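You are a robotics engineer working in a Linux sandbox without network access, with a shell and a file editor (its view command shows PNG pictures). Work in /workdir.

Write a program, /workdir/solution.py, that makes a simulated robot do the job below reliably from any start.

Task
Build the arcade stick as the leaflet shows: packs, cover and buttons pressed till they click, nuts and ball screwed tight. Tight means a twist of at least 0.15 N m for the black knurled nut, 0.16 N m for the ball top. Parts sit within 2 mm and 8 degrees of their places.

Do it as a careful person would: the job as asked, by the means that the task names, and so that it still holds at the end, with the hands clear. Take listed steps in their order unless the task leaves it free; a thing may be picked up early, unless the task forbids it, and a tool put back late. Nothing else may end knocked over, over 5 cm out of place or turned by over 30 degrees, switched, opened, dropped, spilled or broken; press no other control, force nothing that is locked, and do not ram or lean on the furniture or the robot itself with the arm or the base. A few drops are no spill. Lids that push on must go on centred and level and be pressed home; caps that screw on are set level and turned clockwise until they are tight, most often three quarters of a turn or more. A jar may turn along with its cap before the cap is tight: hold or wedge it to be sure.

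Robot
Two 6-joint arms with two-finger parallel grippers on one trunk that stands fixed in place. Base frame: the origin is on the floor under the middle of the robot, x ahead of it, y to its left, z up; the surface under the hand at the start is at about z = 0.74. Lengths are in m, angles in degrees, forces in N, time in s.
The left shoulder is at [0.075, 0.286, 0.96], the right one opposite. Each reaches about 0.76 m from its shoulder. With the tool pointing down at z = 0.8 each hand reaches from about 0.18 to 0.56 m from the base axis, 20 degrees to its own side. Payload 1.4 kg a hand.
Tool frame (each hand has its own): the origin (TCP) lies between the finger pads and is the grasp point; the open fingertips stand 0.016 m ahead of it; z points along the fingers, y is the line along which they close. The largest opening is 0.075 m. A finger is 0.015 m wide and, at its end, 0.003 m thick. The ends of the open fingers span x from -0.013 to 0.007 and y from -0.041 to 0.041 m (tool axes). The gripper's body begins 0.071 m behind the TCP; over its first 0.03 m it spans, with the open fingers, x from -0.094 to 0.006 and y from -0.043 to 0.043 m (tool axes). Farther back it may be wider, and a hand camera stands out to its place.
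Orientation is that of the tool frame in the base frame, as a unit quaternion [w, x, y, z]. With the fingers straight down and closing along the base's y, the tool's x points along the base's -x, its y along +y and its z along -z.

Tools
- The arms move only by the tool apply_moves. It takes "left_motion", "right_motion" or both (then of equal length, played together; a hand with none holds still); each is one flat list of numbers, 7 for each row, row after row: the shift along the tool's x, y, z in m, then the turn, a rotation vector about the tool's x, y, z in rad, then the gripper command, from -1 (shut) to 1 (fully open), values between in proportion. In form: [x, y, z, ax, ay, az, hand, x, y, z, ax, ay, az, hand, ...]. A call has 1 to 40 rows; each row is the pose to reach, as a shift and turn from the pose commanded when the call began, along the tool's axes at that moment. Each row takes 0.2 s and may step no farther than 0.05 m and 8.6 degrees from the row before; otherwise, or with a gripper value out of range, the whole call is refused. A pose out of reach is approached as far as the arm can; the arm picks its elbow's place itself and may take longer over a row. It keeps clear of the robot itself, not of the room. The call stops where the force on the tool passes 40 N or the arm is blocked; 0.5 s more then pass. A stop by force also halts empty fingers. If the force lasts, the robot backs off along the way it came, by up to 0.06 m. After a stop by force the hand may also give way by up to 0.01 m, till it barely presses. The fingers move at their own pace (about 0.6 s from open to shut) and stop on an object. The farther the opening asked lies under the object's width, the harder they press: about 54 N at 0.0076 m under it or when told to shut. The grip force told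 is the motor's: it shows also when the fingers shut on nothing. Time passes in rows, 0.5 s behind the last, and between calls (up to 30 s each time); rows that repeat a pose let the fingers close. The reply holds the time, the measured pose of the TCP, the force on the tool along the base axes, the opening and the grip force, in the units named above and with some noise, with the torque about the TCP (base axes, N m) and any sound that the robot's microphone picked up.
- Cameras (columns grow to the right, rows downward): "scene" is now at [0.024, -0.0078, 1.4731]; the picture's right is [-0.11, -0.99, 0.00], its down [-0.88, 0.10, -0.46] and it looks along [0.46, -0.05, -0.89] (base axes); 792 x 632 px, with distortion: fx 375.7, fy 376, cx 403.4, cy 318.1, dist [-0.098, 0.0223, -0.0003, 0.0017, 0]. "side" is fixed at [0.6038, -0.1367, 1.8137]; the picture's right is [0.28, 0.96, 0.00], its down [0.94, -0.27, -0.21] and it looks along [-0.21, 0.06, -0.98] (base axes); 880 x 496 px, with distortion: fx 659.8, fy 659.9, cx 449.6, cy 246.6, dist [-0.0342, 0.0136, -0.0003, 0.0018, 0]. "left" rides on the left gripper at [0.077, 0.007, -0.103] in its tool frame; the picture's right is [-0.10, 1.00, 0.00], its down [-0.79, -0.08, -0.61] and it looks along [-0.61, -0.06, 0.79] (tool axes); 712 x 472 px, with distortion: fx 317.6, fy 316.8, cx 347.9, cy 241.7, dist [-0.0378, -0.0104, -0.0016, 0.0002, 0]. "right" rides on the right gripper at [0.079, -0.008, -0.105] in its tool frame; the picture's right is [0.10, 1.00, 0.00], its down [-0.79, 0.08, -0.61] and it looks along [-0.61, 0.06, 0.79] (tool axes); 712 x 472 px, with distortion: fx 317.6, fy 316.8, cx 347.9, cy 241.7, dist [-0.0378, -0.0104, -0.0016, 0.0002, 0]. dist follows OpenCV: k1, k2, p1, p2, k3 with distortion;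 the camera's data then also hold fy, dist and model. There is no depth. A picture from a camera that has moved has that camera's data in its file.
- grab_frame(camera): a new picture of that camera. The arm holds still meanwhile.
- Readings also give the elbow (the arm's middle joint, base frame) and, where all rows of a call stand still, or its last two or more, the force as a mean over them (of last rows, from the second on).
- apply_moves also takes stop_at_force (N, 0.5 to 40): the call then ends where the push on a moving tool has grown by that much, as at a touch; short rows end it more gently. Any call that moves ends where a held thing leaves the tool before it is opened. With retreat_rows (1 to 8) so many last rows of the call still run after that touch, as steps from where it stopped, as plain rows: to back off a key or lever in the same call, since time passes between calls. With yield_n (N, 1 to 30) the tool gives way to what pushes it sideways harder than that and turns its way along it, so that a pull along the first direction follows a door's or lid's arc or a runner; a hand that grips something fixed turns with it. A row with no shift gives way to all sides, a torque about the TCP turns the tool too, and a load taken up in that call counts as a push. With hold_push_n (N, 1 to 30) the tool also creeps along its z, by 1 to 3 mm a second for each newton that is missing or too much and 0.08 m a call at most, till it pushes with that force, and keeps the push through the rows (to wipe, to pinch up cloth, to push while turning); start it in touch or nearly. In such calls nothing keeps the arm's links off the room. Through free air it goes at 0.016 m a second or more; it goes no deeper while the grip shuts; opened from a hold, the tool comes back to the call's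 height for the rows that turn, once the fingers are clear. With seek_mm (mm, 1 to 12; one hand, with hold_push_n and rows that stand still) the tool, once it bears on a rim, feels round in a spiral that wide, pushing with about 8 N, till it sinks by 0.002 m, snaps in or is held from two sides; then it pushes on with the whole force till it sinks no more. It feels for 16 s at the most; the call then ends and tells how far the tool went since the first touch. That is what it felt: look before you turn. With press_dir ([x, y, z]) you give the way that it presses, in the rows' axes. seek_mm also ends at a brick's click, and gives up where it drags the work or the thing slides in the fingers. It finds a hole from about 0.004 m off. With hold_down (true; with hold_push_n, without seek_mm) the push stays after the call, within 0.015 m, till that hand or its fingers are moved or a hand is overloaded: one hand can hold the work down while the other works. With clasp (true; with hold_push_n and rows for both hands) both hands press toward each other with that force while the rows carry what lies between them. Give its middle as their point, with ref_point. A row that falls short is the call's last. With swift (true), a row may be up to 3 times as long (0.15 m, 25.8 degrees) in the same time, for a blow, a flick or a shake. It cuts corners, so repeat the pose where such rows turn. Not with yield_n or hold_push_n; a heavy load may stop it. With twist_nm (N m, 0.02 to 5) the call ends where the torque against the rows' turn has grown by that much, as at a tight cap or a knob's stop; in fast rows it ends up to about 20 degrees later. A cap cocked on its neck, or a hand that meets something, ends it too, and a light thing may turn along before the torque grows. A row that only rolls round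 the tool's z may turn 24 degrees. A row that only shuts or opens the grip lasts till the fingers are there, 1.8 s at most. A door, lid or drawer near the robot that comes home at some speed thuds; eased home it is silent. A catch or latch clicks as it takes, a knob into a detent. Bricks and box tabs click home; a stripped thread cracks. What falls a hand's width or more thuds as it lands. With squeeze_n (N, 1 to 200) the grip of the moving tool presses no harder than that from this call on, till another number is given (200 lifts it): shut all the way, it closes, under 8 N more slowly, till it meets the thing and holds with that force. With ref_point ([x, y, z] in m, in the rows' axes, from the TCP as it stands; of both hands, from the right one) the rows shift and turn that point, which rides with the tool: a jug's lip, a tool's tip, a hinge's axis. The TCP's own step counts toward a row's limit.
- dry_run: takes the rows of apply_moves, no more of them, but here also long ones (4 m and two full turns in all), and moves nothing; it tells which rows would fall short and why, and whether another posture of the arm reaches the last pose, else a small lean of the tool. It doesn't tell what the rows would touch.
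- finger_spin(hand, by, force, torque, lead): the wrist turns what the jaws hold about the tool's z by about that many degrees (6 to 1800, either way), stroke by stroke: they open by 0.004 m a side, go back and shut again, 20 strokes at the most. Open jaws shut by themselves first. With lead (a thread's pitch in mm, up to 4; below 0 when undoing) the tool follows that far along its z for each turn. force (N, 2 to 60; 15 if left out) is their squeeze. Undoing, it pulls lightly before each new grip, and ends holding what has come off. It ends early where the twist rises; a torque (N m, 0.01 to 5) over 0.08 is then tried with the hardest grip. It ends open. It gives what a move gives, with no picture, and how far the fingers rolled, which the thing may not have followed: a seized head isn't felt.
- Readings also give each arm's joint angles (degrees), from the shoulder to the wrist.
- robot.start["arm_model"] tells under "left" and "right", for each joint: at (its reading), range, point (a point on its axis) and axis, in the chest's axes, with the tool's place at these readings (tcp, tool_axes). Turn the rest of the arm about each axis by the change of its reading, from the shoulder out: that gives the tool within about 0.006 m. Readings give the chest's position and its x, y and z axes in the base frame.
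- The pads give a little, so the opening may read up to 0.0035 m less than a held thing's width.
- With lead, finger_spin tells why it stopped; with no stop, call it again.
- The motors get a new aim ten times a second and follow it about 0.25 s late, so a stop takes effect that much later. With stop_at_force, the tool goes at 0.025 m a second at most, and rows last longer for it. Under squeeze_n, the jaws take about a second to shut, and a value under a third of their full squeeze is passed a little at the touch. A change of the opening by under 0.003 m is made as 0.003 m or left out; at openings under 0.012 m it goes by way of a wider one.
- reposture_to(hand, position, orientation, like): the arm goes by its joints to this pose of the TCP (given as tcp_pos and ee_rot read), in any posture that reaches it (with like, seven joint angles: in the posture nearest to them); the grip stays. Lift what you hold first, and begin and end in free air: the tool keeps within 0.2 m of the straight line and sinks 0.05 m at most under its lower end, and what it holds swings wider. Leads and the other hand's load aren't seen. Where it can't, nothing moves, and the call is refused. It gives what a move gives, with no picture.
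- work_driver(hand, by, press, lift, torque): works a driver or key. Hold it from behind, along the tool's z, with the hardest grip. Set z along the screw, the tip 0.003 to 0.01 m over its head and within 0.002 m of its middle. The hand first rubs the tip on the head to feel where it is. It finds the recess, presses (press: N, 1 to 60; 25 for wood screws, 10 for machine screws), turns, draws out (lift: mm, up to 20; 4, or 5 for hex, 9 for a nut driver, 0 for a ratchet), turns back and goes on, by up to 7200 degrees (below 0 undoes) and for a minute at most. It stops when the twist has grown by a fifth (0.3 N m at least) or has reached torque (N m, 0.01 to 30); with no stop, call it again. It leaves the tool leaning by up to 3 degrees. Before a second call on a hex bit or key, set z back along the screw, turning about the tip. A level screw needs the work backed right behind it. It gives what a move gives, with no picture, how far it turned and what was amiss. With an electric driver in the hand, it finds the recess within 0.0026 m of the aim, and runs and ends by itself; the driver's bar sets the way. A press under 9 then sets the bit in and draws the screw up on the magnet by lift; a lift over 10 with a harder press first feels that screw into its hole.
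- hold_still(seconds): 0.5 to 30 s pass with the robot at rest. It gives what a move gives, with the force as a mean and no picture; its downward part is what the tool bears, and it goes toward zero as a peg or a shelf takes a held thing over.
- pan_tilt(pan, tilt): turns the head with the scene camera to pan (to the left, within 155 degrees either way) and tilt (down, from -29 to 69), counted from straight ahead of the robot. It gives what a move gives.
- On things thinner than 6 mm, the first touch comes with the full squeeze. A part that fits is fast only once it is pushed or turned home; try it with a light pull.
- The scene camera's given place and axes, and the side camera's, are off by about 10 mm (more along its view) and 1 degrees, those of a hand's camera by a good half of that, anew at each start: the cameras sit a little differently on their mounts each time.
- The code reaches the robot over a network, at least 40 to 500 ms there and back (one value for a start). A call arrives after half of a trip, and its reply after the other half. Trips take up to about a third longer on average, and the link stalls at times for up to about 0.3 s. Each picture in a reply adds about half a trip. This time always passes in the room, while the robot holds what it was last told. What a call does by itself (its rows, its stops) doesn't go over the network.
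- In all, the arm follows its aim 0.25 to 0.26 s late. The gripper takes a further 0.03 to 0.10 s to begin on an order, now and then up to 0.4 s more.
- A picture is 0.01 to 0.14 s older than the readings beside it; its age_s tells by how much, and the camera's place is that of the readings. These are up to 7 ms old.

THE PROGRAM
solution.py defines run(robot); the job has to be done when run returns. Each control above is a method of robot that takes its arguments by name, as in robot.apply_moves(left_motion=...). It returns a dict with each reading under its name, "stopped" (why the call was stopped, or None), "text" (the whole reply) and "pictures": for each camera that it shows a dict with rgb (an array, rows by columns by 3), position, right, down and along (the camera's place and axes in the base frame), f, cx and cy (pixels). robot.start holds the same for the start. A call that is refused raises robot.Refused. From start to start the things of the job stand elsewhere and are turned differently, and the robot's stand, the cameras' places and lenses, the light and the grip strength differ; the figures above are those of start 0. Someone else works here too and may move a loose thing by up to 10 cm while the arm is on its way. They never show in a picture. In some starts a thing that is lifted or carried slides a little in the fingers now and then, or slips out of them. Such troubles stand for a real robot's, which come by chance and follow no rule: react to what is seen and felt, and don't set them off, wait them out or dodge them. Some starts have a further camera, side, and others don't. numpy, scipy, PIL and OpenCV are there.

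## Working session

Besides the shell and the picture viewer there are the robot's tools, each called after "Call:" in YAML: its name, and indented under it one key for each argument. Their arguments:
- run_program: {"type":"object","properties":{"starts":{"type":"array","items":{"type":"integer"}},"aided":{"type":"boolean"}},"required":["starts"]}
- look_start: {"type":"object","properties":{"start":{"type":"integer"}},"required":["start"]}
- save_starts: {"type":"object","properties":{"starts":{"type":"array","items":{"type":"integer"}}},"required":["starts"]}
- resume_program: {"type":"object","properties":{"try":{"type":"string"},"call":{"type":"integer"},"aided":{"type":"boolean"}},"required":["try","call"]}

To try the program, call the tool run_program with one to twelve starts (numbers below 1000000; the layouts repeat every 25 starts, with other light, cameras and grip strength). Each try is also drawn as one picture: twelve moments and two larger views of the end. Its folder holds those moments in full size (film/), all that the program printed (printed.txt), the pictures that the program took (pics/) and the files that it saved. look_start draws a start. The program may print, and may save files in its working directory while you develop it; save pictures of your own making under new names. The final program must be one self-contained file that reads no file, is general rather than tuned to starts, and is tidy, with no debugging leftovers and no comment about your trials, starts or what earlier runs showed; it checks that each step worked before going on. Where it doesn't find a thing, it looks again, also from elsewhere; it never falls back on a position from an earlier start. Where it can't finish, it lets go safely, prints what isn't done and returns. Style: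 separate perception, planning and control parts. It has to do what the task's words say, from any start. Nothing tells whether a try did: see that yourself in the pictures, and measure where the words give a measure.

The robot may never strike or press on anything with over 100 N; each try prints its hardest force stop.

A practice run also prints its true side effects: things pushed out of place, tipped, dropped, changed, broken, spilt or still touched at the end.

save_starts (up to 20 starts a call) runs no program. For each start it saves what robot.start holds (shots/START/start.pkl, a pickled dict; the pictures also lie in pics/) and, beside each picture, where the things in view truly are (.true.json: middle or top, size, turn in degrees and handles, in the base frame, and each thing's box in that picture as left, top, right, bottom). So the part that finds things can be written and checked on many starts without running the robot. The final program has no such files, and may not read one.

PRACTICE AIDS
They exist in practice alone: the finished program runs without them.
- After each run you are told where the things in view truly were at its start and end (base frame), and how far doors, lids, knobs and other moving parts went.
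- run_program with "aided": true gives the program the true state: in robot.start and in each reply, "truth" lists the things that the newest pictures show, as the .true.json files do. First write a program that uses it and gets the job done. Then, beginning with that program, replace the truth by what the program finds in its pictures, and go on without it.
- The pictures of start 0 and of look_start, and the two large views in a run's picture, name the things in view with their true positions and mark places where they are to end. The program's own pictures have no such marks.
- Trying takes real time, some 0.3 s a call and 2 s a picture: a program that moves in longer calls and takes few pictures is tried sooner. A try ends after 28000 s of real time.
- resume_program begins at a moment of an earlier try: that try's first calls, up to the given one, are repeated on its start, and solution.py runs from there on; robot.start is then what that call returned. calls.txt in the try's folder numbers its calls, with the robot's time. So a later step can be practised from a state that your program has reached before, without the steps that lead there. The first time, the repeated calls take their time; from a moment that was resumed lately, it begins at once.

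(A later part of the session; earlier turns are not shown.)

```bash
cd /workdir && cat src/j_control.py
```

```text
# ======================================================================================================================
# Control
# ======================================================================================================================

STIFFNESS = np.array([80, 80, 80, 10, 10, 10]) * DEG
FRICTION = np.array([0.27, 0.9, 0.58, 0.66, 0.58, 0.38])
SAG = np.array([0.0, 0.15, 0.08, 0.06, 0.0, 0.02])
BACKLASH = 0.14
ROW_SHIFT, ROW_TURN, SWIFT_TURN, ROWS_PER_CALL = 0.048, 8.4, 20.0, 40
SHAKE = np.array([1, -1, 1, 1, 1, 1]) * FRICTION
FULL_SQUEEZE, MOST_PUSH = 200, 31
FREE_AIR = 0.93


def shaken(postures, first, last):
    """Aims that swing round the postures by some times the joints' friction, so that the joints don't stick."""
    swings = np.linspace(first, last, len(postures)) * (-1) ** np.arange(len(postures))
    return postures - SAG + swings[:, None] * SHAKE


def settling(posture):
    """Aims that bring the joints to rest right on a posture."""
    return [*shaken(np.tile(posture, (10, 1)), 1.9, 0.7), posture - SAG]


class Mishap(Exception):
    """Something did not go as planned, and the step has to be taken up again."""


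class Arm:
    """Drives one arm by its joints. They are soft and they stick, so where they are differs from their aim."""

    def __init__(self, robot, hand):
        self.robot, self.hand = robot, hand
        self.read(robot.start)
        self.aim, self.opening_aim, self.travel = self.joints, FULL_OPENING, np.zeros(6)
        self.aim_known, self.clicks = False, 0

    def read(self, reply):
        """Takes the joint angles, and makes them finer by the tool's pose, which is told with more digits."""
        rough = np.delete(reply[f"{self.hand}_joint angles"], 2)
        rotation = Rotation.from_quat(np.roll(reply[f"{self.hand}_ee_rot"], -1)).as_matrix()
        miss = offset_of(pose(rotation, reply[f"{self.hand}_tcp_pos"]), chain(self.hand, rough)[0])
        weights = np.repeat([1 / 3e-5, 1 / 6e-4], 3)
        slopes = np.vstack([jacobian(self.hand, rough) * DEG * weights[:, None], np.eye(6) / 0.03])
        self.joints = rough + np.linalg.lstsq(slopes, np.r_[miss * weights, np.zeros(6)], rcond=None)[0]
        self.opening, self.reply = reply[f"{self.hand}_gripper_width"], reply

    def rows(self, aims, openings, most_turn):
        """The aims with their openings, in steps that are short enough for a row."""
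        rows = [np.r_[self.aim, self.opening_aim]]
        for aim, opening in zip(aims, openings):
            for count in itertools.count(1):
                steps = np.linspace(rows[-1][:6], aim, count + 1)
                tools = chain(self.hand, steps)[0]
                shifts, turns = gap(tools[:-1], tools[1:])
                if shifts.max() < ROW_SHIFT and turns.max() < most_turn:
                    break
            rows += [np.r_[step, np.clip(opening, 0, FULL_OPENING)] for step in steps[1:]]
        return np.array(rows[1:])

    def play(self, aims, opening=None, **options):
        """Goes through the aims with one opening, or with one for each; tells whether it got to the end."""
        if not np.isfinite(aims).all():
            raise Mishap(f"a pose is out of the {self.hand} arm's reach")
        openings = np.broadcast_to(self.opening_aim if opening is None else opening, len(aims))
        rows = self.rows(aims, openings, SWIFT_TURN if options.get("swift") else ROW_TURN)
        for chunk in np.split(rows, range(ROWS_PER_CALL, len(rows), ROWS_PER_CALL)):
            steps = untwist(inverse(chain(self.hand, self.aim)[0]) @ chain(self.hand, chunk[:, :6])[0])
            motion, joints = np.c_[steps, 2 * chunk[:, 6] / FULL_OPENING - 1].ravel().tolist(), self.joints
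            self.read(self.robot.apply_moves(**{f"{self.hand}_motion": motion}, **options))
            note("play", hand=self.hand, aims=chunk, joints=self.joints, options=options, text=self.reply["text"], stopped=self.reply["stopped"])  # dev
            self.aim, self.opening_aim = chunk[-1, :6], chunk[-1, 6]
            self.clicks += any(line.startswith("heard") and ("snap" in line or "click" in line)
                               for line in self.reply["text"].splitlines())
            if self.reply["stopped"] or "out of reach" in self.reply["text"]:
                self.aim, self.aim_known = self.joints, False
                return False
            for aim in chunk[:, :6]:
                joints, before = np.clip(joints, aim - FRICTION, aim + FRICTION), joints
                self.travel = np.clip(self.travel + (joints - before) / BACKLASH, -1, 1)
        return True

    def follow(self, aims, opening=None, **options):
        if not self.play(aims, opening, **options):
            raise Mishap(f"the {self.hand} arm was stopped: {self.reply['stopped'] or 'out of reach'}")

    def find_aim(self):
        """Aims at where the arm is, by a command that does not build on the last one."""
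        posture = np.clip(self.joints, JOINT_LIMITS[:, 0] + 1, JOINT_LIMITS[:, 1] - 1)
        tool = chain(self.hand, posture)[0]
        quaternion = np.roll(Rotation.from_matrix(tool[:3, :3]).as_quat(), 1)
        self.read(self.robot.reposture_to(hand=self.hand, position=place_of(tool).tolist(), orientation=quaternion.tolist(),
                                          like=np.insert(posture, 2, 0).tolist()))
        note("find_aim", hand=self.hand, aims=posture[None], joints=self.joints, text=self.reply["text"], stopped=self.reply["stopped"])  # dev
        self.aim, self.aim_known = posture, True

    def lead(self, postures):
        """The aims that pull the joints through the postures against their friction."""
        steps = np.diff(np.vstack([self.joints, postures]), axis=0)
        heading, aims = np.zeros(6), []
        for posture, step in zip(postures, steps):
            heading = np.clip(heading + step / 0.3, -1, 1)
            aims.append(posture - SAG + FRICTION * heading)
        return np.array(aims)

    def bearing(self, posture, force):
        """The aim at which the tool, held up at `posture`, pushes down with a force."""
        return posture - force * jacobian(self.hand, posture)[2] / STIFFNESS


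class Hand:
    """An arm with its camera and its calibration: it moves the fingers to where they truly are to be."""

    def __init__(self, robot, name, world):
        self.robot, self.name, self.world = robot, name, world
        self.arm = Arm(robot, name)
        picture, tool = Picture(robot.start["pictures"][name]), chain(name, self.arm.joints)[0]
        self.calibration = Calibration(name, inverse(tool) @ picture.told)
        self.calibration.add_fingers(picture, fit_fingers(picture, tool, self.arm.opening))
        self.planner = Planner(world, self.calibration)
        self.correction = np.eye(4)
        self.part, self.in_hand, self.width = None, np.eye(4), 0.0

    @property
    def tool(self):
        return self.correction @ self.calibration.tool(self.arm.joints, self.arm.travel)

    @property
    def load(self):
        """The pose of the held part."""
        return self.tool @ self.in_hand

    def joints_at(self, tools):
        return self.calibration.joints(inverse(self.correction) @ tools) - self.calibration.terms[12:18] * self.arm.travel

    def spheres(self, opening=0.0):
        spheres = hand_spheres(max(self.arm.opening, opening))
        if self.part is None:
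            return spheres
        load = part_spheres(self.part.kind)
        return np.vstack([spheres, np.c_[carry(self.in_hand, load[:, :3]), load[:, 3]]])

    def hulls(self):
        return [carry(self.tool, hull) for hull in hand_hulls(self.arm.opening)]

    def look(self):
        """A picture with its camera's true pose. What it shows of the case also improves the calibration."""
        arm, calibration, world = self.arm, self.calibration, self.world
        picture = Picture(self.robot.grab_frame(camera=self.name)["pictures"][self.name])
        self.correction = np.eye(4)
        picture.camera = self.tool @ calibration.mount()
        picture.free = picture.without(self.hulls(), 3)
        if self.part is not None:
            self.part.frame = self.load
        free = picture.without(world.hulls(unchecked=False), 4)
        fit = fit_case(picture, free, world.case) if len(calibration.sightings) > 2 else None
        if fit is None and len(calibration.sightings) < 6:
            fit = fit_case(picture, free, search_case(picture, free, world.case, 0.06, range(-6, 7, 3), (-0.015, 0, 0.015)))
        predicted = picture.camera  # dev
        if fit is not None:
            camera, covariance = camera_from_case(picture, fit, world.case)
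            calibration.add_camera(arm.joints, arm.travel, camera, covariance)
            expected = self.tool @ calibration.mount()
            picture.camera = nudged(expected, POSE_NOISE @ np.linalg.solve(POSE_NOISE + covariance, offset_of(camera, expected)))
            self.correction = picture.camera @ inverse(expected)
        picture.tool = self.tool
        note("look", picture=picture, hand=self.name, joints=arm.joints, travel=arm.travel, predicted=predicted, opening=arm.opening, seen=fit and (camera, covariance, fit.support, fit.count))  # dev
        return picture

    # Moves ------------------------------------------------------------------------------------------------------------

    def go_by_joints(self, goal, opening=None, settle=False):
        """A free move, over whatever lies between; it pauses at the corners so as not to cut them."""
        if not np.isfinite(goal).all():
            raise Mishap(f"a pose is out of the {self.name} arm's reach")
        if not self.arm.aim_known:
            self.arm.find_aim()
        self.correction = np.eye(4)
        self.world.raised_hands.pop(self.name, None)
        corners = self.planner.path(self.arm.joints, goal, self.spheres(opening or 0), self.part)
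        self.arm.follow([*np.repeat(corners, 2, 0), *(settling(goal) if settle else [])], opening, swift=self.part is None)

    def go(self, tool, opening=None, over=0.0, settle=False):
        """A free move to a pose, or to that high over it."""
        joints = self.calibration.joints(tool)
        self.go_by_joints(self.planner.raised(joints, over) if over else joints, opening, settle)

    def is_parked(self):
        return abs(self.arm.joints - PARKED).max() < 5

    def park(self):
        if not self.is_parked():
            self.go_by_joints(PARKED)

    def glide(self, *goals, opening=None, step=7 * MM, settle=False):
        """A slow move in straight lines."""
        tools = [self.tool]
        for goal in goals:
            distance, angle = gap(tools[-1], goal)
            count = int(max(distance / step, angle / 5)) + 1
            tools += list(between(tools[-1], goal, np.arange(1, count + 1) / count))
        postures = self.joints_at(np.array(tools[1:]))
        aims = self.arm.lead(postures)
        self.arm.follow([*aims[:-1], *settling(postures[-1])] if settle else aims, opening)

    def rising(self, height):
        lifts = np.linspace(0, height, int(height / 0.012) + 2)[1:]
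        return self.arm.lead(np.array([self.planner.raised(self.arm.joints, lift) for lift in lifts]))

    def rise(self, height=HOVER):
        self.arm.follow(self.rising(height))

    def grip(self, opening, **options):
        self.arm.play([self.arm.aim], opening, **options)

    # Handling a part --------------------------------------------------------------------------------------------------

    def pick(self, part, grasp):
        """Comes down from over a part, shuts on it, and lifts it."""
        for goals in ([moved(grasp.tool, 0.8 * HOVER * Z), grasp.tool], [grasp.tool], [grasp.tool]):
            self.glide(*goals, opening=grasp.opening, settle=True)
            miss = offset_of(self.tool, grasp.tool)
            say("at grasp", miss / PU)  # dev
            if abs(miss[2]) < 1.5 * MM and norm(miss[:2]) < 2.5 * MM:
                break
        in_hand = inverse(grasp.tool) @ about(place_of(part.frame), turn(Z, grasp.skew)) @ part.frame
        in_hand = moved(in_hand, (carry(inverse(self.tool), place_of(part.frame)) - place_of(in_hand)) * [1, 0, 1])
        self.grip(0, squeeze_n=FULL_SQUEEZE)
        say("gripped", self.arm.opening, self.arm.reply[self.name + "_grasp_force"], grasp.width)  # dev
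        self.in_hand, self.width, part.views = in_hand, grasp.width, []
        if not self.has_width():
            self.grip(grasp.opening)
            raise Mishap(f"the fingers missed the {part.kind.name}")
        self.part, part.state = part, "held"
        self.rise()

    def has_width(self):
        return -4.5 * MM < self.arm.opening - self.width < 2.5 * MM

    def check_hold(self):
        """Looks at how the part sits between the fingers; tells whether that is much as it was thought to."""
        if not self.has_width():
            raise Mishap(f"the {self.part.kind.name} has left the fingers")
        before, self.in_hand = self.in_hand, fit_held(self.look(), self.part.kind, self.in_hand)
        distance, angle = gap(before, self.in_hand)
        return distance < 3 * MM and angle < 5

    def let_go(self, state, frame):
        part, self.part = self.part, None
        part.state, part.frame = state, frame
        self.grip(self.width + 2 * RELEASE_GAP)

    def lower(self, frame, top, bottom):
        """Shakes the held part down from one height over `frame` to another, so that it finds its way in."""
        postures = self.joints_at(moved(frame, np.outer(np.linspace(top, bottom, 16), Z)) @ inverse(self.in_hand))
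        self.arm.follow([postures[0], *shaken(np.vstack([postures[:1]] * 4 + [postures]), 1.6, 1.6),
                         postures[-1] + 0.5 * FRICTION * np.sign(postures[-1] - postures[0])])

    def push(self, least):
        """Pushes down harder and harder till something clicks, and eases off; tells whether it clicked."""
        arm, touch, clicks = self.arm, self.arm.joints, self.arm.clicks
        start = self.tool  # dev
        for force in [*np.arange(least, MOST_PUSH - 2, 5), MOST_PUSH]:
            through = arm.play(np.linspace(arm.aim, arm.bearing(touch, force), 4)[1:])
            say("push", force, offset_of(self.tool, start) / PU, arm.reply[self.name + "_wrist_force"])  # dev
            if arm.clicks > clicks or not through:
                break
        arm.play(np.linspace(arm.aim, (touch + arm.joints) / 2, 5)[1:])
        return arm.clicks > clicks

    def is_held_down(self):
        """Tries with a light pull whether the held part is fast."""
        start, height = self.arm.joints, self.tool[2, 3]
        self.arm.play(self.rising(10 * MM))
        fast = self.tool[2, 3] - height < 5.5 * MM
        say("pull", (self.tool[2, 3] - height) / MM, self.arm.reply[self.name + "_wrist_force"])  # dev
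        if fast:
            self.arm.play(np.linspace(self.arm.aim, start, 3)[1:])
        return fast

    def wind(self, tools):
        """Turns the held part through the poses under a light push."""
        self.arm.play([self.arm.bearing(aim, 3) for aim in self.arm.lead(self.joints_at(tools))])

    def stroke(self, tools, thread):
        """Goes back through the poses with the fingers open, shuts them, and turns; gives the twist at the end."""
        arm, opening = self.arm, thread.width * MM + 2 * STROKE_GAP
        postures = self.joints_at(tools[np.linspace(0, len(tools) - 1, len(tools) // 4 + 2).round().astype(int)])
        back = postures[::-1] if norm(arm.joints - postures[-1]) < norm(arm.joints - postures[0]) else postures[:1]
        aims = arm.lead(np.vstack([back, postures[[0, 0]], postures]))
        arm.follow([arm.aim, *aims], [opening] * (len(back) + 3) + [0] * len(postures), swift=True, squeeze_n=thread.squeeze)
        lag, sweep = arm.aim - arm.joints, postures[-1] - postures[-2]
        say("stroke", "lag", lag, "work %.2f" % (STIFFNESS * lag @ sweep / gap(*chain(self.name, postures[-2:])[0])[1]), arm.reply[self.name + "_ft_torque"], arm.reply[self.name + "_wrist_force"], arm.opening, offset_of(self.tool, tools[-1])[:3] / MM)  # dev
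        return STIFFNESS * lag @ sweep / gap(*chain(self.name, postures[-2:])[0])[1]

    def recover(self):
        """Gets clear after a mishap. A part that is no longer between the fingers will have to be looked for."""
        if self.part is not None:
            self.grip(0, squeeze_n=FULL_SQUEEZE)
            if not self.has_width():
                self.part.frame = self.load
                self.world.lose(self.part)
                self.part = None
        if self.part is None:
            self.grip(self.arm.opening + 2 * RELEASE_GAP)
        self.arm.play(self.rising(np.clip(FREE_AIR - self.tool[2, 3], 0, 0.045)))
```

```bash
cd /workdir && cat src/k_scout.py src/l_job.py; cat dev/devhead.py dev/build.py dev/logonly.py dev/lib.py dev/brief.py dev/f.sh dev/fake.py
```

```text
# ======================================================================================================================
# The job: finding the case and the parts
# ======================================================================================================================

HEAD_POSES = [(0, 58), (15, 52), (-15, 52), (0, 66)]
CLOSE_VIEW, WIDE_VIEW = 0.17, 0.26


class Crew:
    """The two hands. One works while the other keeps out of its way."""

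    def __init__(self, robot, world):
        self.hands = {name: Hand(robot, name, world) for name in SIDES}
        self.planners = {name: hand.planner for name, hand in self.hands.items()}

    def use(self, name):
        for other in self.hands.values():
            if other.name != name:
                other.park()
        return self.hands.get(name)

    def park(self):
        self.use(None)

    def recover(self):
        for hand in self.hands.values():
            if not hand.is_parked():
                hand.recover()

    def other(self, hand):
        return next(other for other in self.hands.values() if other is not hand)

    def holder(self):
        return next((hand for hand in self.hands.values() if hand.part is not None), None)

    def best(self, propose, what):
        """The hand that has the better proposal, and its pose."""
        choice = min((propose(hand) for hand in self.hands.values()), key=cost_of)
        if not np.isfinite(choice.cost):
            raise Mishap(f"no hand can {what}")
        return self.use(choice.hand), choice.tool


class Scout:
    """Keeps the world up to date: it takes pictures where they are needed."""

    def __init__(self, robot, world, crew):
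        self.robot, self.world, self.crew = robot, world, crew
        self.head_poses = itertools.cycle(HEAD_POSES)

    def scene_picture(self):
        """A picture of the whole bench, with its camera placed by the case. The first one tells where the case is."""
        self.crew.park()
        for pan, tilt in itertools.islice(self.head_poses, len(HEAD_POSES)):
            self.robot.pan_tilt(pan=pan, tilt=tilt)
            picture = Picture(self.robot.grab_frame(camera="scene")["pictures"]["scene"])
            guess = search_case(picture, picture.free, shift(0.475, 0, CASE_TOP), 0.25, range(-6, 7, 3))
            fit = fit_pose(CASE_FACE, [(picture, picture.free)], guess, belief(15, 1), reaches=(3, 2, 2))
            say("case", place_of(fit.frame) / MM, "support %.2f" % fit.support)  # dev
            if self.world.case is None and fit.support > 0.4:
                yaw = np.arctan2(fit.frame[1, 0], fit.frame[0, 0]) / DEG
                self.world.set_case(shift(*place_of(fit.frame)[:2], CASE_TOP) @ turn(Z, yaw))
                note("case", case=self.world.case)  # dev
            if self.world.case is not None and gap(fit.frame, self.world.case)[0] < 0.05:
                picture.camera = self.world.case @ inverse(fit.frame) @ picture.camera
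                note("scene", picture=picture)  # dev
                return picture
        raise Mishap("the case was not found")

    def survey(self):
        """Finds the case and the parts roughly, and calibrates each arm on the case."""
        find_parts(self.world, self.scene_picture(), self.world.lacking(self.world.parts), 0.15)
        for name in SIDES:
            hand = self.crew.use(name)
            for posture in hand.planner.practice_views(hand.arm.joints, 6):
                hand.go_by_joints(posture)
                hand.look()
            if len(hand.calibration.sightings) < 4:
                raise Mishap(f"the {name} hand's camera did not find the case")

    def view(self, target, distance=CLOSE_VIEW, slant=28, avoid=(), but=None):
        hand, tool = self.crew.best(lambda hand: hand.planner.viewpoint(target, hand.arm.joints, distance, slant, Z, avoid, but),
                                    "look there")
        hand.go(tool, FULL_OPENING)
        return hand.look()

    def examine(self, picture, part):
        """Brings a loose part and its neighbours up to date from a close view; tells whether the part is there."""
        overview = Overview(self.world, picture)
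        there = identify(overview, part)
        for other in self.world.loose_parts():
            if other is not part and not other.views and other in self.world.parts and shows_well(picture, other, part):
                if not identify(overview, other) and other.support < 0.4:
                    self.world.parts.remove(other)
        return there

    def inspect(self, part):
        """Looks at a loose part from close by, and again from elsewhere unless it plainly stands there."""
        part.views, eyes, misses = [], [], 0
        while misses < 2 and len(part.views) < 2:
            picture = self.view(place_of(part.frame), avoid=eyes, but=part)
            eyes.append(picture.eye)
            if not self.examine(picture, part):
                misses += 1
            elif self.world.stands_plainly(part):
                break
        if not part.views:
            self.world.blanks.append((part.kind, place_of(part.frame)))
            self.world.lose(part)

    def confirmed(self, kind, seat):
        """Inspects the loose parts that may be of this kind, till one is."""
        while True:
            candidates = [part for part in self.world.loose_parts()
                          if part.kind is kind or not part.views and part.kind in self.world.lookalikes(kind)]
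            if not candidates:
                return None
            part = min(candidates, key=lambda part: (part.kind is not kind, part.setbacks, gap(part.frame, seat)[0]))
            self.inspect(part)
            if part.views and part.kind is kind:
                return part

    def search_pictures(self, kind):
        """Pictures of where such a part was last, of the whole bench, and of each stretch of it from close by."""
        last_places = [self.world.last_places.pop(kind)] if kind in self.world.last_places else []
        yield from self.wide_views(last_places)
        yield self.scene_picture(), 0.15
        yield from self.wide_views(self.world.stretches())

    def wide_views(self, places):
        for place in places:
            try:
                yield self.view(np.r_[place[:2], self.world.floor(place)], WIDE_VIEW, 10), 0.3
            except Mishap:
                self.crew.recover()

    def locate(self, kind, seat):
        """A loose part of this kind that has just been seen from close by."""
        part, pictures = self.confirmed(kind, seat), self.search_pictures(kind)
        while part is None:
            picture, least_score = next(pictures, (None, None))
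            if picture is None:
                self.world.forget_loose_parts()
                raise Mishap(f"no {kind.name} was found")
            find_parts(self.world, picture, self.world.lacking(self.world.parts), least_score)
            part = self.confirmed(kind, seat)
        return part

    def show(self, hand):
        """Shows the held ball to the other hand's camera to find its bore; tells whether it was found."""
        viewer, part = self.crew.other(hand), hand.part
        for _ in range(3):
            showing = hand.planner.showing_pose(hand.in_hand, hand.arm.joints, hand.spheres())
            if showing.tool is None:
                break
            hand.go(showing.tool)
            part.frame, self.world.raised_hands[hand.name] = hand.load, hand.tool
            view = viewer.planner.viewpoint(place_of(part.frame), viewer.arm.joints, 0.2, 20, -axis_of(part.frame))
            if view.tool is None:
                break
            viewer.go(view.tool, FULL_OPENING)
            picture = viewer.look()
            in_front = [hull for hull in hand.hulls()
                        if norm(hull.mean(0) - picture.eye) < norm(place_of(part.frame) - picture.eye) - 8 * MM]
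            found = find_bore(part, picture, picture.without(in_front, 4), 10 * MM)
            hand.in_hand = pose((inverse(hand.tool) @ part.frame)[:3, :3], place_of(hand.in_hand))
            viewer.park()
            if found:
                return True
        return False
# ======================================================================================================================
# The job: building
# ======================================================================================================================

ATTEMPTS = 8
NUDGES = np.array([(0, 0, 0), (0, 0, 0), (1, 0, 0), (-1, 0, 0), (0, 1, 0), (0, -1, 0)]) * 0.8 * MM
SEATED_WITHIN = 2.5 * MM


class Builder:
    def __init__(self, robot):
        self.robot, self.world = robot, World()
        self.crew = Crew(robot, self.world)
        self.scout = Scout(robot, self.world, self.crew)
        self.mounted = {}

    def route(self, part, step):
        return Route(self.world, self.crew.planners, part, step)

    # Getting a part into the hand -------------------------------------------------------------------------------------

    def take(self, part, route):
        """Hovers over the part and looks at it afresh till the grasp stands; gives the hand that took it, and the grasp."""
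        kind, grasp = part.kind, route.grasp()
        for _ in range(4):
            if grasp is None:
                break
            hand = self.crew.use(grasp.hand)
            say("take", kind.name, grasp.hand, "cost %.1f" % grasp.cost, "lean %.0f" % angle_between(axis_of(grasp.tool), -Z), "width", grasp.width, "skew", grasp.skew)  # dev
            hand.go(grasp.tool, grasp.opening, over=HOVER)
            if not self.scout.examine(hand.look(), part) or part.kind is not kind:
                raise Mishap(f"the {kind.name} is no longer where it was")
            planned, grasp = grasp, route.grasp(favoured=grasp)
            if grasp is not None and grasp.is_like(planned):
                hand.pick(part, grasp)
                return hand, grasp
        part.setbacks += 1
        raise Mishap(f"no hand can take the {kind.name}")

    def set_down(self, hand, route):
        choice = route.to_station(hand.name, inverse(hand.in_hand), hand.width)
        if not np.isfinite(choice.cost):
            choice = route.to_mat(hand.name, hand.spheres(hand.width + 2 * RELEASE_GAP))
        if not np.isfinite(choice.cost):
            raise Mishap(f"there is no room to set the {hand.part.kind.name} down")
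        say("set down", place_of(choice.tool) / MM, "cost %.1f" % choice.cost, "lean %.0f" % angle_between(axis_of(choice.tool), -Z), "tilt %.0f" % angle_between(axis_of(choice.tool @ hand.in_hand), Z))  # dev
        hand.go(choice.tool, over=0.025)
        hand.glide(moved(choice.tool, -3 * MM * Z), step=4 * MM)
        hand.let_go("loose", hand.load)
        hand.rise()

    def empty_hands(self):
        hand = self.crew.holder()
        if hand is not None:
            self.crew.use(hand.name)
            self.set_down(hand, self.route(hand.part, next(step for step in LEAFLET_STEPS if step.kind is hand.part.kind)))

    def fetch(self, step):
        """Gets a part for the step into a hand that can put it on its seat, if need be by way of the mat."""
        for _ in range(5):
            part = self.scout.locate(step.kind, self.world.case @ step.seat)
            route = self.route(part, step)
            hand, grasp = self.take(part, route)
            hand.check_hold()
            if not grasp.skew and (step.kind is not BALL or self.scout.show(hand)):
                held = hand.name, inverse(hand.in_hand), hand.width
                cost = route.to_seat(*held).cost
                if cost < REGRASP_COST or cost < route.to_station(*held).cost:
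                    return hand, route
            self.set_down(hand, route)
        raise Mishap(f"the {step.kind.name} could not be turned the right way")

    # Putting it on its seat -------------------------------------------------------------------------------------------

    def hover(self, hand, route, step):
        """Brings the part over its seat and sees how it sits in the fingers; gives the pose that it is to come down to."""
        for _ in range(3):
            choice = route.to_seat(hand.name, inverse(hand.in_hand), hand.width)
            if not np.isfinite(choice.cost):
                break
            frame = moved(choice.tool @ hand.in_hand, -step.let_go * Z)
            say("hover", "cost %.1f" % choice.cost, "lean %.0f" % angle_between(axis_of(choice.tool), -Z))  # dev
            hand.go(choice.tool, over=step.entry - step.let_go + 0.016)
            if hand.check_hold():
                return frame
        raise Mishap(f"the {step.kind.name} has slid in the fingers")

    def insert(self, hand, step, frame):
        """Lowers the held part into its seat; tells whether it went in."""
        fastening, heights, clicks = step.fastening, step.stages(), hand.arm.clicks
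        for top, bottom in zip(heights, heights[1:]):
            hand.lower(frame, top, bottom)
            stuck = offset_of(hand.load, frame)[2] > max(bottom, step.let_go) + 3.5 * MM
            say("lowered", "to %.1f" % (bottom / MM), offset_of(hand.load, frame) / PU, hand.arm.reply[hand.name + "_wrist_force"])  # dev
            if stuck and not (fastening and fastening.while_held):
                return False
        if isinstance(fastening, Thread):
            hand.wind(hand.planner.first_stroke(hand.part, moved(frame, step.let_go * Z), hand.in_hand, hand.width + 2 * RELEASE_GAP))
            return hand.is_held_down()
        if isinstance(fastening, Snap):
            hand.part.is_fast = hand.arm.clicks > clicks or fastening.while_held and hand.push(fastening.force)
            return hand.part.is_fast or not fastening.while_held
        return True

    def mount(self, step):
        hand, route = self.fetch(step)
        for nudge in NUDGES:
            frame = self.hover(hand, route, step)
            if self.insert(hand, step, moved(frame, nudge)):
                self.mounted[step], hand.part.turned = hand.part, 0.0
                hand.let_go("mounted", self.world.case @ step.seat)
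                hand.rise(HOVER + step.entry / 2)
                return
            hand.rise(step.entry + 0.016 - offset_of(hand.load, frame)[2])
        raise Mishap(f"the {step.kind.name} did not go in")

    # Making it fast ---------------------------------------------------------------------------------------------------

    def press(self, part, step):
        """Presses on the part with the shut fingertips till it clicks."""
        hand, tool = self.crew.best(lambda hand: hand.planner.pressing_pose(part, hand.arm.joints), f"press the {part.kind.name}")
        say("press", hand.name, "lean %.0f" % angle_between(axis_of(tool), -Z))  # dev
        hand.go(tool, 0, over=step.let_go + 9 * MM, settle=True)
        hand.glide(moved(tool, (step.let_go - 9 * MM) * Z), step=4 * MM)
        part.is_fast = hand.push(step.fastening.force)
        hand.rise()

    def screw(self, part, thread):
        """Turns the part down its thread, stroke by stroke, till the twist has risen and stays up."""
        hand, tools = self.crew.best(lambda hand: hand.planner.best_stroke(part, thread), f"turn the {part.kind.name}")
        opening, twists = thread.width * MM + 2 * STROKE_GAP, []
        say("screw", hand.name, "sweep", STROKE_STEP * (len(tools) - 1), "lean %.0f" % angle_between(axis_of(tools[0]), -Z))  # dev
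        hand.go(tools[0], opening, over=0.045)
        hand.look()
        hand.glide(moved(tools[0], 0.025 * Z), tools[0], settle=True)
        while not part.is_fast and part.turned < 2 * thread.length:
            twists.append(hand.stroke(tools, thread))
            part.turned += STROKE_STEP * (len(tools) - 1)
            part.is_fast = part.turned > thread.length + 200 and min(twists[-2:]) > np.median(twists[:5]) + thread.tight
            watch(hand, part)  # dev
        hand.grip(opening)
        hand.rise(0.045)

    def is_seated(self, part):
        """Looks whether the part lies on its seat, and from elsewhere if that is not plain."""
        eyes = []
        for _ in range(2):
            picture = self.scout.view(place_of(part.frame), slant=45, avoid=eyes, but=part)
            eyes.append(picture.eye)
            if height_on_seat(picture, part) < SEATED_WITHIN:
                return True
        return False

    def carry_out(self, step):
        """Does one step of the leaflet, or what is left of it after a mishap."""
        self.empty_hands()
        if step not in self.mounted:
            self.mount(step)
        part = self.mounted[step]
        if isinstance(step.fastening, Thread):
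            self.screw(part, step.fastening)
        for _ in range(3):
            if isinstance(step.fastening, Snap) and not part.is_fast:
                self.press(part, step)
        if not (isinstance(step.fastening, Snap) and part.is_fast or self.is_seated(part)):
            part.state, part.is_fast = "loose", False
            del self.mounted[step]
            raise Mishap(f"the {part.kind.name} is not on its seat")

    def persist(self, action, *arguments):
        """Takes an action up again after each mishap; tells whether it got done."""
        for _ in range(ATTEMPTS):
            try:
                action(*arguments)
                return True
            except (Mishap, self.robot.Refused) as mishap:
                print(f"mishap: {mishap}")
                say("MISHAP", mishap)  # dev
                self.crew.recover()
        return False

    def build(self):
        steps = list(LEAFLET_STEPS)
        if self.persist(self.scout.survey):
            while steps and self.persist(self.carry_out, steps[0]):
                steps.pop(0)
        self.persist(self.empty_hands)
        self.persist(self.crew.park)
        print("not done: " + ", ".join(step.kind.name for step in steps) if steps else "The arcade stick is built.")


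def run(robot):
    Builder(robot).build()
import os,pickle,time,re,traceback,sys
np.set_printoptions(precision=2,suppress=True,linewidth=190)
NOW=[0]; LOG=[]; NCALL=[0]; TRUTH=[None]
def note(tag,**kw):
    if 'picture' in kw:
        p=kw.pop('picture'); kw.update(camera=p.camera,told=p.told,tool=getattr(p,'tool',None)); p.number=NCALL[0]
    LOG.append(dict(tag=tag,call=NCALL[0],cpu=time.process_time(),**kw))
    if tag=='say': 
        with open('say.txt','a') as f: f.write('%d %.0fs %s\n'%(NCALL[0],NOW[0],kw['text']))
def say(*a): note('say',text=' '.join(str(x) for x in a))
def dump(): pickle.dump(LOG,open('log.pkl','wb'))
class Counted:
    def __init__(s,r): s.r=r; s.start=r.start; s.Refused=r.Refused
    def __getattr__(s,n):
        def f(**kw):
            NCALL[0]+=1; r=getattr(s.r,n)(**kw); NOW[0]=r.get('t',NOW[0])
            if 'truth' in r and n=='grab_frame': LOG.append(dict(tag='truth',call=NCALL[0],truth=r['truth'])); TRUTH[0]=r['truth']
            extra=[l for l in r.get('text','').split('\n') if not re.match(r'(t:|stops so far|left_|right_|chest|head |(left|right) joints allow)',l)]
            if n!='grab_frame' and (extra or r.get('stopped')): say('   >>',n,r.get('stopped'),' | '.join(e for e in extra if not r.get('stopped') or r['stopped'] not in e)[:400])
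            return r
        return f
PU=np.array([MM]*3+[DEG]*3)
START=int(re.search(r'start(\d+)',os.getcwd()).group(1)) if 'start' in os.getcwd() else 0
NAMES={'lever':LEVER,'sleeve':SLEEVE,'washer':WASHER,'battery':BATTERY,'encoder':ENCODER,'cover':COVER,'nut':NUT,'ball':BALL,**{c+' button':k for c,k in BUTTONS.items()}}
def kind_of(n): return ([k for s,k in NAMES.items() if s in n]+[None])[0]
def tell(part):
    if TRUTH[0]: say('  truth',[(t['centre'],t['yaw'],t['tilt']) for t in TRUTH[0] if kind_of(t['name']) is part.kind and norm(np.array(t['centre'])-place_of(part.frame))<.04])
def watch(hand,part):
    if TRUTH[0] and part.turned>1700: hand.robot.grab_frame(camera=hand.name); NOPIC.append(NCALL[0]); note('extra'); tell(part)
NOPIC=[]
_carry=Builder.carry_out
def carry_out(s,step):
    say('=====',LEAFLET_STEPS.index(step),step.kind.name,'cpu %.0f'%time.process_time()); dump(); _carry(s,step); say('  done',step.kind.name,'fast',s.mounted[step].is_fast)
Builder.carry_out=carry_out
_persist=Builder.persist
def persist(s,action,*a):
    try: ok=_persist(s,action,*a)
    except Exception: traceback.print_exc(); say('CRASH',traceback.format_exc()); s.crew.recover(); ok=False
    if not ok: say('GAVE UP',action.__name__)
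    return ok or bool(a)
Builder.persist=persist
def main(robot): Builder(robot).build()
def run(robot):
    robot=Counted(robot)
    try: main(robot)
    except Exception: traceback.print_exc(); say('CRASH',traceback.format_exc())
    say('END cpu %.0f'%time.process_time()); dump()
import glob,sys
# usage: build.py [final | extra files...]
src=''.join(open(f).read() for f in sorted(glob.glob('/workdir/src/[a-z]_*.py')))
if sys.argv[1:]==['final']:
    src=''.join(l for l in src.splitlines(True) if not l.rstrip().endswith('# dev'))
else:
    src+='\n'+open('/workdir/dev/devhead.py').read()+''.join('\n'+open(f).read() for f in sys.argv[1:])
open('/workdir/solution.py','w').write(src.rstrip()+'\n'); compile(src,'solution.py','exec'); print(len(src.splitlines()),'lines')
_seated=Builder.is_seated
def is_seated(s,part):
    ok=_seated(s,part); say('SEATED' if ok else 'NOT SEATED',part.kind.name); tell(part); return True
Builder.is_seated=is_seated
ATTEMPTS=4
import glob,pickle,time,sys,json
for f in sorted(glob.glob('/workdir/src/[a-h]_*.py')): exec(compile(open(f).read(),f,'exec'))
NOTES=[]
def note(tag,**kw): NOTES.append(dict(tag=tag,**kw))
PU=np.array([MM]*3+[DEG]*3); LOUD=[0]
def say(*a):
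    if LOUD[0]: print(*a)
np.set_printoptions(precision=2,suppress=True,linewidth=190)
def quaternion_pose(place,w): return pose(Rotation.from_quat(np.roll(w,-1)).as_matrix(),place)
def overlay(pic,items,centre=None,half=60,sc=4,free=None):
    c=pic.project(place_of(items[0][1]) if centre is None else centre); x0,y0=np.round(c).astype(int)-half
    im=(255*(pic.rgb/255.)**.7).astype(np.uint8)
    if free is not None: im=np.where(free[...,None]>0,im,im//2+np.uint8([0,0,60]))
    im=cv2.warpAffine(im[...,::-1].copy(),np.array([[sc,0,-x0*sc],[0,sc,-y0*sc]],float),(int(2*half*sc),)*2,flags=cv2.INTER_CUBIC)
    for sh,fr in items:
        e,_,px,ac=pic.edge_lines(sh,fr)
        for u,k in zip(px,e['sort']): cv2.circle(im,tuple(np.round((u-[x0,y0])*sc).astype(int).tolist()),1,(255,0,255) if k==MARK else (255,255,0),-1)
    return im
def montage(ims,cols,out='v/a.png',labels=None):
    h=max(i.shape[0] for i in ims); w=max(i.shape[1] for i in ims); M=np.zeros(((len(ims)+cols-1)//cols*h,cols*w,3),np.uint8)
    for k,im in enumerate(ims):
        if labels: im=cv2.putText(im.copy(),str(labels[k]),(3,14),0,0.45,(0,255,255),1)
        M[k//cols*h:k//cols*h+im.shape[0],k%cols*w:k%cols*w+im.shape[1]]=im
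    cv2.imwrite(out,M)
class Run:
    def __init__(s,d):
        s.d=d if '/' in d else glob.glob('/workdir/runs/'+d+'*')[0]; s.L=pickle.load(open(s.d+'/log.pkl','rb'))
        s.files=sorted((f for f in glob.glob(s.d+'/pics/*.png') if not f.split('/')[-1].startswith('000')),key=lambda f:int(f.split('/')[-1].split('_')[0]))
        s.looks=[l for l in s.L if l['tag'] in('look','extra')]; s.truths={l['call']:l['truth'] for l in s.L if l['tag']=='truth'}; hf=[f for f in s.files if 'scene' not in f and 'side' not in f]
        for l,f in zip(s.looks,hf): l['file']=f
        s.looks=[l for l in s.looks if l['tag']=='look']; s.by={l['call']:l for l in s.looks}; s.scenes=[f for f in s.files if 'scene' in f]
    def raw(s,f):
        j=json.load(open(f[:-4]+'.json')); j['rgb']=cv2.imread(f)[...,::-1]; return Picture(j)
    def pic(s,call):
        l=s.by[min(s.by,key=lambda c:abs(c-call))]; p=s.raw(l['file']); p.camera=l['camera']; p.tool=l['tool']; p.call=p.number=l['call']; p.hand=l['hand']
        p.free=p.without([carry(p.tool,x) for x in hand_hulls(l['opening'])],3); return p
    def fit(s,call): return [l for l in s.L if l['tag']=='fit' and l['call']==call][-1]
KINDS={k.name:k for k in (BATTERY,ENCODER,COVER,LEVER,NUT,SLEEVE,WASHER,BALL,*BUTTONS.values())}
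TR=pickle.load(open('/workdir/dev/truth.pkl','rb'))
NAMES={'lever':LEVER,'sleeve':SLEEVE,'washer':WASHER,'battery':BATTERY,'encoder':ENCODER,'cover':COVER,'nut':NUT,'ball':BALL,**{c+' button':k for c,k in BUTTONS.items()}}
def kind_of(n): return [k for s,k in NAMES.items() if s in n][0]
DATA=sorted(glob.glob('/workdir/runs/01[12]_start*'))
def dataset(d):
    r=Run(d); r.s=int(d.split('start')[-1])%25; r.W=W=World(); W.set_case([l for l in r.L if l['tag']=='case'][0]['case']); T=TR[r.s]
    w=[t for t in T if 'washer' in t['name']][0]['centre']; M=W.case@inverse(shift(w[0]+.066,w[1]-.255,CASE_TOP))
    r.truth=[(kind_of(t['name']),carry(M,np.array(t['centre'])),t) for t in T]
    r.scene=p=r.raw(r.scenes[0]); g=search_case(p,p.free,W.case,.04,[0]); f=fit_pose(CASE_FACE,[(p,p.free)],g,belief(15,1),reaches=(3,2,2)); p.camera=W.case@inverse(f.frame)@p.camera
    return r
def to_mine(r):
    W=[l for l in r.L if l['tag']=='case'][0]['case']; s=int(r.d.split('start')[-1])%25; w=[t for t in TR[s] if 'washer' in t['name']][0]['centre']
    return W@inverse(shift(w[0]+.066,w[1]-.255,CASE_TOP))
MOVED={'350':283,'354':594,'355':214,'356':163}
import sys,glob,re
for d in sorted(glob.glob('/workdir/runs/'+sys.argv[1]+'*')):
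    out=[]; cur=None
    for l in open(d+'/say.txt'):
        p=l.split()
        if '=====' in l:
            if cur!=p[3]: cur=p[3]; out.append(' |%s@%s'%(cur,p[1][:-1]))
        elif 'MISHAP' in l:
            m=l.split('MISHAP')[1]
            out.append(' '+next((v for k,v in [('left the tool','H'),('did not go in','I'),('slid','S'),('no hand can take','T'),('missed','M'),('no longer','W'),('was found','F'),('right way','R'),('has left','L'),('not on its seat','N')] if k in m),'['+m.strip()[:40]+']'))
        elif 'GAVE' in l: out.append(' XX')
        elif 'CRASH' in l: out.append(' CRASH')
        elif 'NOT SEATED' in l: out.append(' ns')
        elif 'END' in l: out.append(' END@'+p[1])
    print(d.split('start')[-1],''.join(out))
# usage: f.sh RUN FROM TO
awk -v a=$2 -v b=$3 '$1>=a && $1<=b' $(ls -d /workdir/runs/*_start$1 | tail -1)/say.txt | cut -c1-150 | sed 's/stopped in row \([0-9]*\).*left the tool.*/HELD LEFT \1/; s/identify \(.*\) -> \1/id \1/; s/  */ /g'
# offline smoke test: perfect arm, blank pictures, perception replaced by the truth
import sys,os,pickle; start=int(sys.argv[1]); d=f'/tmp/fake_start{start}'; os.makedirs(d,exist_ok=True); src=open('/workdir/solution.py').read(); st=pickle.load(open(f'/workdir/shots/{start%25}/start.pkl','rb')); TR=pickle.load(open('/workdir/dev/truth.pkl','rb'))
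os.chdir(d); open('say.txt','w').close(); exec(compile(src,'solution.py','exec'))
_t=open('/workdir/dev/t_plan.py').read(); exec(_t[_t.index('IDS='):_t.index("if __name__")].replace("'dev/","'/workdir/dev/"))
class Fake:
    class Refused(Exception): pass
    def __init__(s): s.start=st; s.t=0; s.q={h:np.delete(st[h+'_joint angles'],2) for h in SIDES}; s.w={h:.075 for h in SIDES}; s.width=0; s.extra=''
    def reply(s):
        r=dict(t=s.t,stopped=None,text='t: 0'+s.extra)
        for h in SIDES:
            T=chain(h,s.q[h])[0]; r.update({h+'_joint angles':np.insert(s.q[h],2,0),h+'_tcp_pos':place_of(T),h+'_ee_rot':np.roll(Rotation.from_matrix(T[:3,:3]).as_quat(),1),h+'_gripper_width':s.w[h],h+'_grasp_force':0,h+'_wrist_force':[0,0,0],h+'_ft_torque':[0,0,0]})
        return r
    def apply_moves(s,left_motion=None,right_motion=None,**kw):
        for h,m in (('left',left_motion),('right',right_motion)):
            if m is None: continue
            m=np.reshape(m,(-1,7)); assert len(m)<=40 and np.isfinite(m).all() and abs(m[:,6]).max()<=1; T=np.concatenate([np.eye(4)[None],twist(m[:,:6])]); d,a=gap(T[:-1],T[1:]); k=3 if kw.get('swift') else 1; assert d.max()<=.05*k and a.max()<=8.6*k,(d.max(),a.max())
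            q=solve_joints(h,chain(h,s.aim[h] if hasattr(s,'aim') else s.q[h])[0]@T[1:]); assert np.isfinite(q).all() and (q>JOINT_LIMITS[:,0]).all() and (q<JOINT_LIMITS[:,1]).all(),q
            if not hasattr(s,'aim'): s.aim=dict(s.q)
            s.aim[h]=q[-1]
            for x in q: s.q[h]=np.clip(s.q[h],x+SAG-FRICTION,x+SAG+FRICTION)
            w=(m[-1,6]+1)/2*.075; s.w[h]=w if w>0 else WIDTH[0]-.001; s.t+=.2*len(m)+.8
        return s.reply()
    def reposture_to(s,hand,like,**kw): s.q[hand]=np.delete(like,2); getattr(s,'aim',{})[hand]=s.q[hand]; return s.reply()
    def pan_tilt(s,**kw): return s.reply()
    def grab_frame(s,camera): p=dict(st['pictures'][camera]); p['rgb']=p['rgb']*0+100; return dict(pictures={camera:p})
WIDTH=[0]; _pick=Hand.pick
def pick(s,part,g): WIDTH[0]=g.width; _pick(s,part,g)
Hand.pick=pick
def survey(s):
    W=truth_world(start%25,np.random.default_rng(start)); s.world.set_case(W.case); s.world.parts=W.parts; s.crew.park()
    for n in SIDES:
        h=s.crew.use(n)
        for q in h.planner.practice_views(h.arm.joints,6): h.go_by_joints(q)
Scout.survey=survey
def identify(o,part): part.views=part.views+[None]; part.frame=part.frame if part.kind is BALL or 3<angle_between(axis_of(part.frame),Z)<60 else o.resting(part.kind,levelled(part.kind,part.frame),place_of(part.frame)); return True
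Overview=lambda w,p:w; find_bore=lambda *a:True; fit_held=lambda p,k,i:i; height_on_seat=lambda *a:0; fit_case=lambda *a:None; search_case=lambda p,f,g,*a:g
_push=Hand.push; Hand.push=lambda s,l:(_push(s,l),True)[1]; _hd=Hand.is_held_down; Hand.is_held_down=lambda s:(_hd(s),True)[1]
def scene_picture(s): raise Mishap('no scene')
Scout.scene_picture=scene_picture
LEAFLET_STEPS[:]=LEAFLET_STEPS[:12]; run(Fake()); os.system('grep -A%s -E "MISHAP|CRASH|GAVE|END" say.txt | cut -c1-200'%(sys.argv[2] if len(sys.argv)>2 else 0))
```

```bash
cd /workdir && python3 dev/brief.py 014; ls runs; ls runs/014_start351; tail -5 runs/014_start351/calls.txt; cat runs/014_start351/printed.txt | tail -20
```

```text
350  |0@51 |1@122 |2@188 |3@253 |4@294 H H H H XX |5@489 M W M ns |6@914 ns |7@972 T I M I XX |8@1189 I H ns |9@1730 I I S I XX |10@2039 I S I I XX |11@2374 I I I I XX |12@2676 I I I I XX |13@3126 I I I I XX |14@3476 I T S I XX |15@3735 I S I I XX |16@4040 T I T I XX |17@4284 I I I I XX |18@4663 I I I I XX |19@5036 I I I T XX END@5383s
351  |0@41 |1@79 |2@107 |3@153 |4@187 H H H H XX |5@427 |6@574 I |7@718 |8@751 H H H H XX |9@942 |10@1016 I |11@1207 |12@1291 |13@1329 |14@1405 |15@1441 |16@1519 |17@1556 |18@1604 |19@1646 END@1703s
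352  |0@48 |1@141 |2@173 F F F W XX |3@626 |4@664 T |5@898 T |6@1168 |7@1217 |8@1259 H H H H XX |9@1473 S T S T XX |10@1801 |11@1885 S S T T XX |12@2535 |13@2591 T |14@2703 T |15@2966 |16@3012 |17@3071 |18@3137 |19@3244 END@3297s
353  |0@47 |1@89 W |2@135 W W F W XX |3@399 |4@483 ns |5@660 |6@837 |7@924 |8@969 |9@1152 |10@1204 |11@1242 |12@1281 |13@1325 |14@1368 |15@1423 |16@1470 I |17@1623 |18@1674 |19@1718 M END@1930s
354  |0@48 |1@130 |2@165 W |3@263 |4@316 ns |5@496 I I M H XX |6@919 I I I |7@1447 |8@1491 ns |9@1787 S R R R XX |10@2396 I I I I XX |11@2937 R R R T XX |12@3577 S T T T XX |13@4019 R T H R XX |14@4504 I S R I XX |15@4985 T T T T XX |16@5319 I I I I XX |17@5883 T T T T XX |18@6096 I I I I XX |19@6480 R R T T XX END@6827s
355  |0@49 |1@84 |2@116 |3@162 |4@199 H H H H XX |5@420 ns |6@627 S |7@710 I I T M XX |8@894 I I I I XX |9@1516 I I I I XX |10@1880 I I I I XX |11@2347 I I I I XX |12@2683 I I I I XX |13@3021 I I I I XX |14@3396 I I I M XX |15@3733 I I I I XX |16@4048 I I I I XX |17@4400 I I I I XX |18@4766 I I I I XX |19@5125 I I I I XX END@5490s
356  |0@44 |1@84 |2@112 |3@153 |4@187 H H H H XX |5@369 I I I I XX |6@842 ns |7@952 I T M M XX |8@1073 I I I I XX |9@1744 I T S W XX |10@1949 ns |11@2096 I |12@2265 |13@2321 |14@2361 |15@2399 |16@2455 |17@2491 |18@2533 M M |19@2625 END@2682s
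357  |0@41 |1@78 |2@117 |3@161 |4@199 H |5@440 T |6@673 F ns |7@877 T |8@929 H H H H XX |9@1216 T I T R XX |10@1592 R T T R XX |11@2069 T W T T XX |12@2371 M M M T XX |13@2568 T M R R XX |14@2966 I I I R XX |15@3556 T R R T XX |16@3950 M T T T XX |17@4166 T M M T XX |18@4388 [the right arm was stopped: out of reach] |19@4484 END@4535s
358  |0@51 |1@137 |2@210 I W W W XX |3@380 L |4@450 |5@676 |6@835 T I I ns |7@1316 |8@1367 F H |9@1759 T W T S XX |10@2103 T T R T XX |11@2523 T T T W XX |12@2759 T T T |13@2925 |14@2968 |15@3028 |16@3079 |17@3134 |18@3184 |19@3250 END@3305s
359  |0@45 |1@79 |2@106 |3@143 |4@175 T H H H XX |5@351 T T T T XX |6@434 |7@475 T |8@526 H H H H XX |9@812 I I T I XX |10@1106 I I I I XX |11@1421 I I I I XX |12@1729 |13@1830 I |14@1977 M I I I XX |15@2226 M I T I XX |16@2466 I |17@2622 I I |18@2848 I I I I XX |19@3172 M I I I XX END@3443s
360  |0@44 |1@78 |2@128 |3@193 |4@239 T T T T XX |5@367 T T T |6@735 ns |7@779 |8@831 H H H H XX |9@1017 S I |10@1204 |11@1245 S |12@1350 |13@1406 |14@1454 |15@1526 |16@1584 M |17@1679 |18@1754 H |19@1841 END@1887s
361  |0@47 |1@88 |2@119 |3@160 |4@193 H H H H XX |5@451 H H H H XX |6@704 S S |7@837 T |8@891 T T T T XX |9@923 T T |10@1009 T R R R XX |11@1444 I R |12@1858 |13@1904 |14@1984 R R R R XX |15@2522 R T R R XX |16@3047 |17@3094 |18@3142 R S T R XX |19@3763 END@3853s
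003_start0
004_start0
005_start0
005_start20
005_start4
005_start9
006_start0
007_start0
008_start0
008_start3
009_start1
010_start101
010_start126
010_start151
010_start176
010_start201
010_start226
010_start251
010_start26
010_start276
010_start301
010_start51
010_start76
011_start325
011_start327
011_start328
011_start329
011_start330
011_start331
011_start332
011_start333
011_start334
011_start335
011_start336
011_start337
012_start338
012_start339
012_start340
012_start341
012_start342
012_start343
012_start344
012_start345
012_start346
012_start347
012_start348
012_start349
013_start1
013_start2
013_start3
013_start5
013_start6
014_start350
014_start351
014_start352
014_start353
014_start354
014_start355
014_start356
014_start357
014_start358
014_start359
014_start360
014_start361
calls.txt
film
film.png
log.pkl
pics
printed.txt
say.txt
solution.py
745 1695.6 s apply_moves
746 1696.8 s apply_moves
747 1698.2 s apply_moves
748 1699.5 s apply_moves
749 1703.1 s apply_moves
mishap: the left arm was stopped: stopped in row 34 (left hand): the held thing left the tool; the commanded pose is now the measured one
mishap: the left arm was stopped: stopped in row 33 (left hand): the held thing left the tool; the commanded pose is now the measured one
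mishap: the left arm was stopped: stopped in row 17 (left hand): the held thing left the tool; the commanded pose is now the measured one
mishap: the left arm was stopped: stopped in row 17 (left hand): the held thing left the tool; the commanded pose is now the measured one
mishap: the shaft sleeve did not go in
mishap: the left arm was stopped: stopped in row 32 (left hand): the held thing left the tool; the commanded pose is now the measured one
mishap: the left arm was stopped: stopped in row 15 (left hand): the held thing left the tool; the commanded pose is now the measured one
mishap: the left arm was stopped: stopped in row 20 (left hand): the held thing left the tool; the commanded pose is now the measured one
mishap: the left arm was stopped: stopped in row 20 (left hand): the held thing left the tool; the commanded pose is now the measured one
mishap: the orange button did not go in
The arcade stick is built.
```

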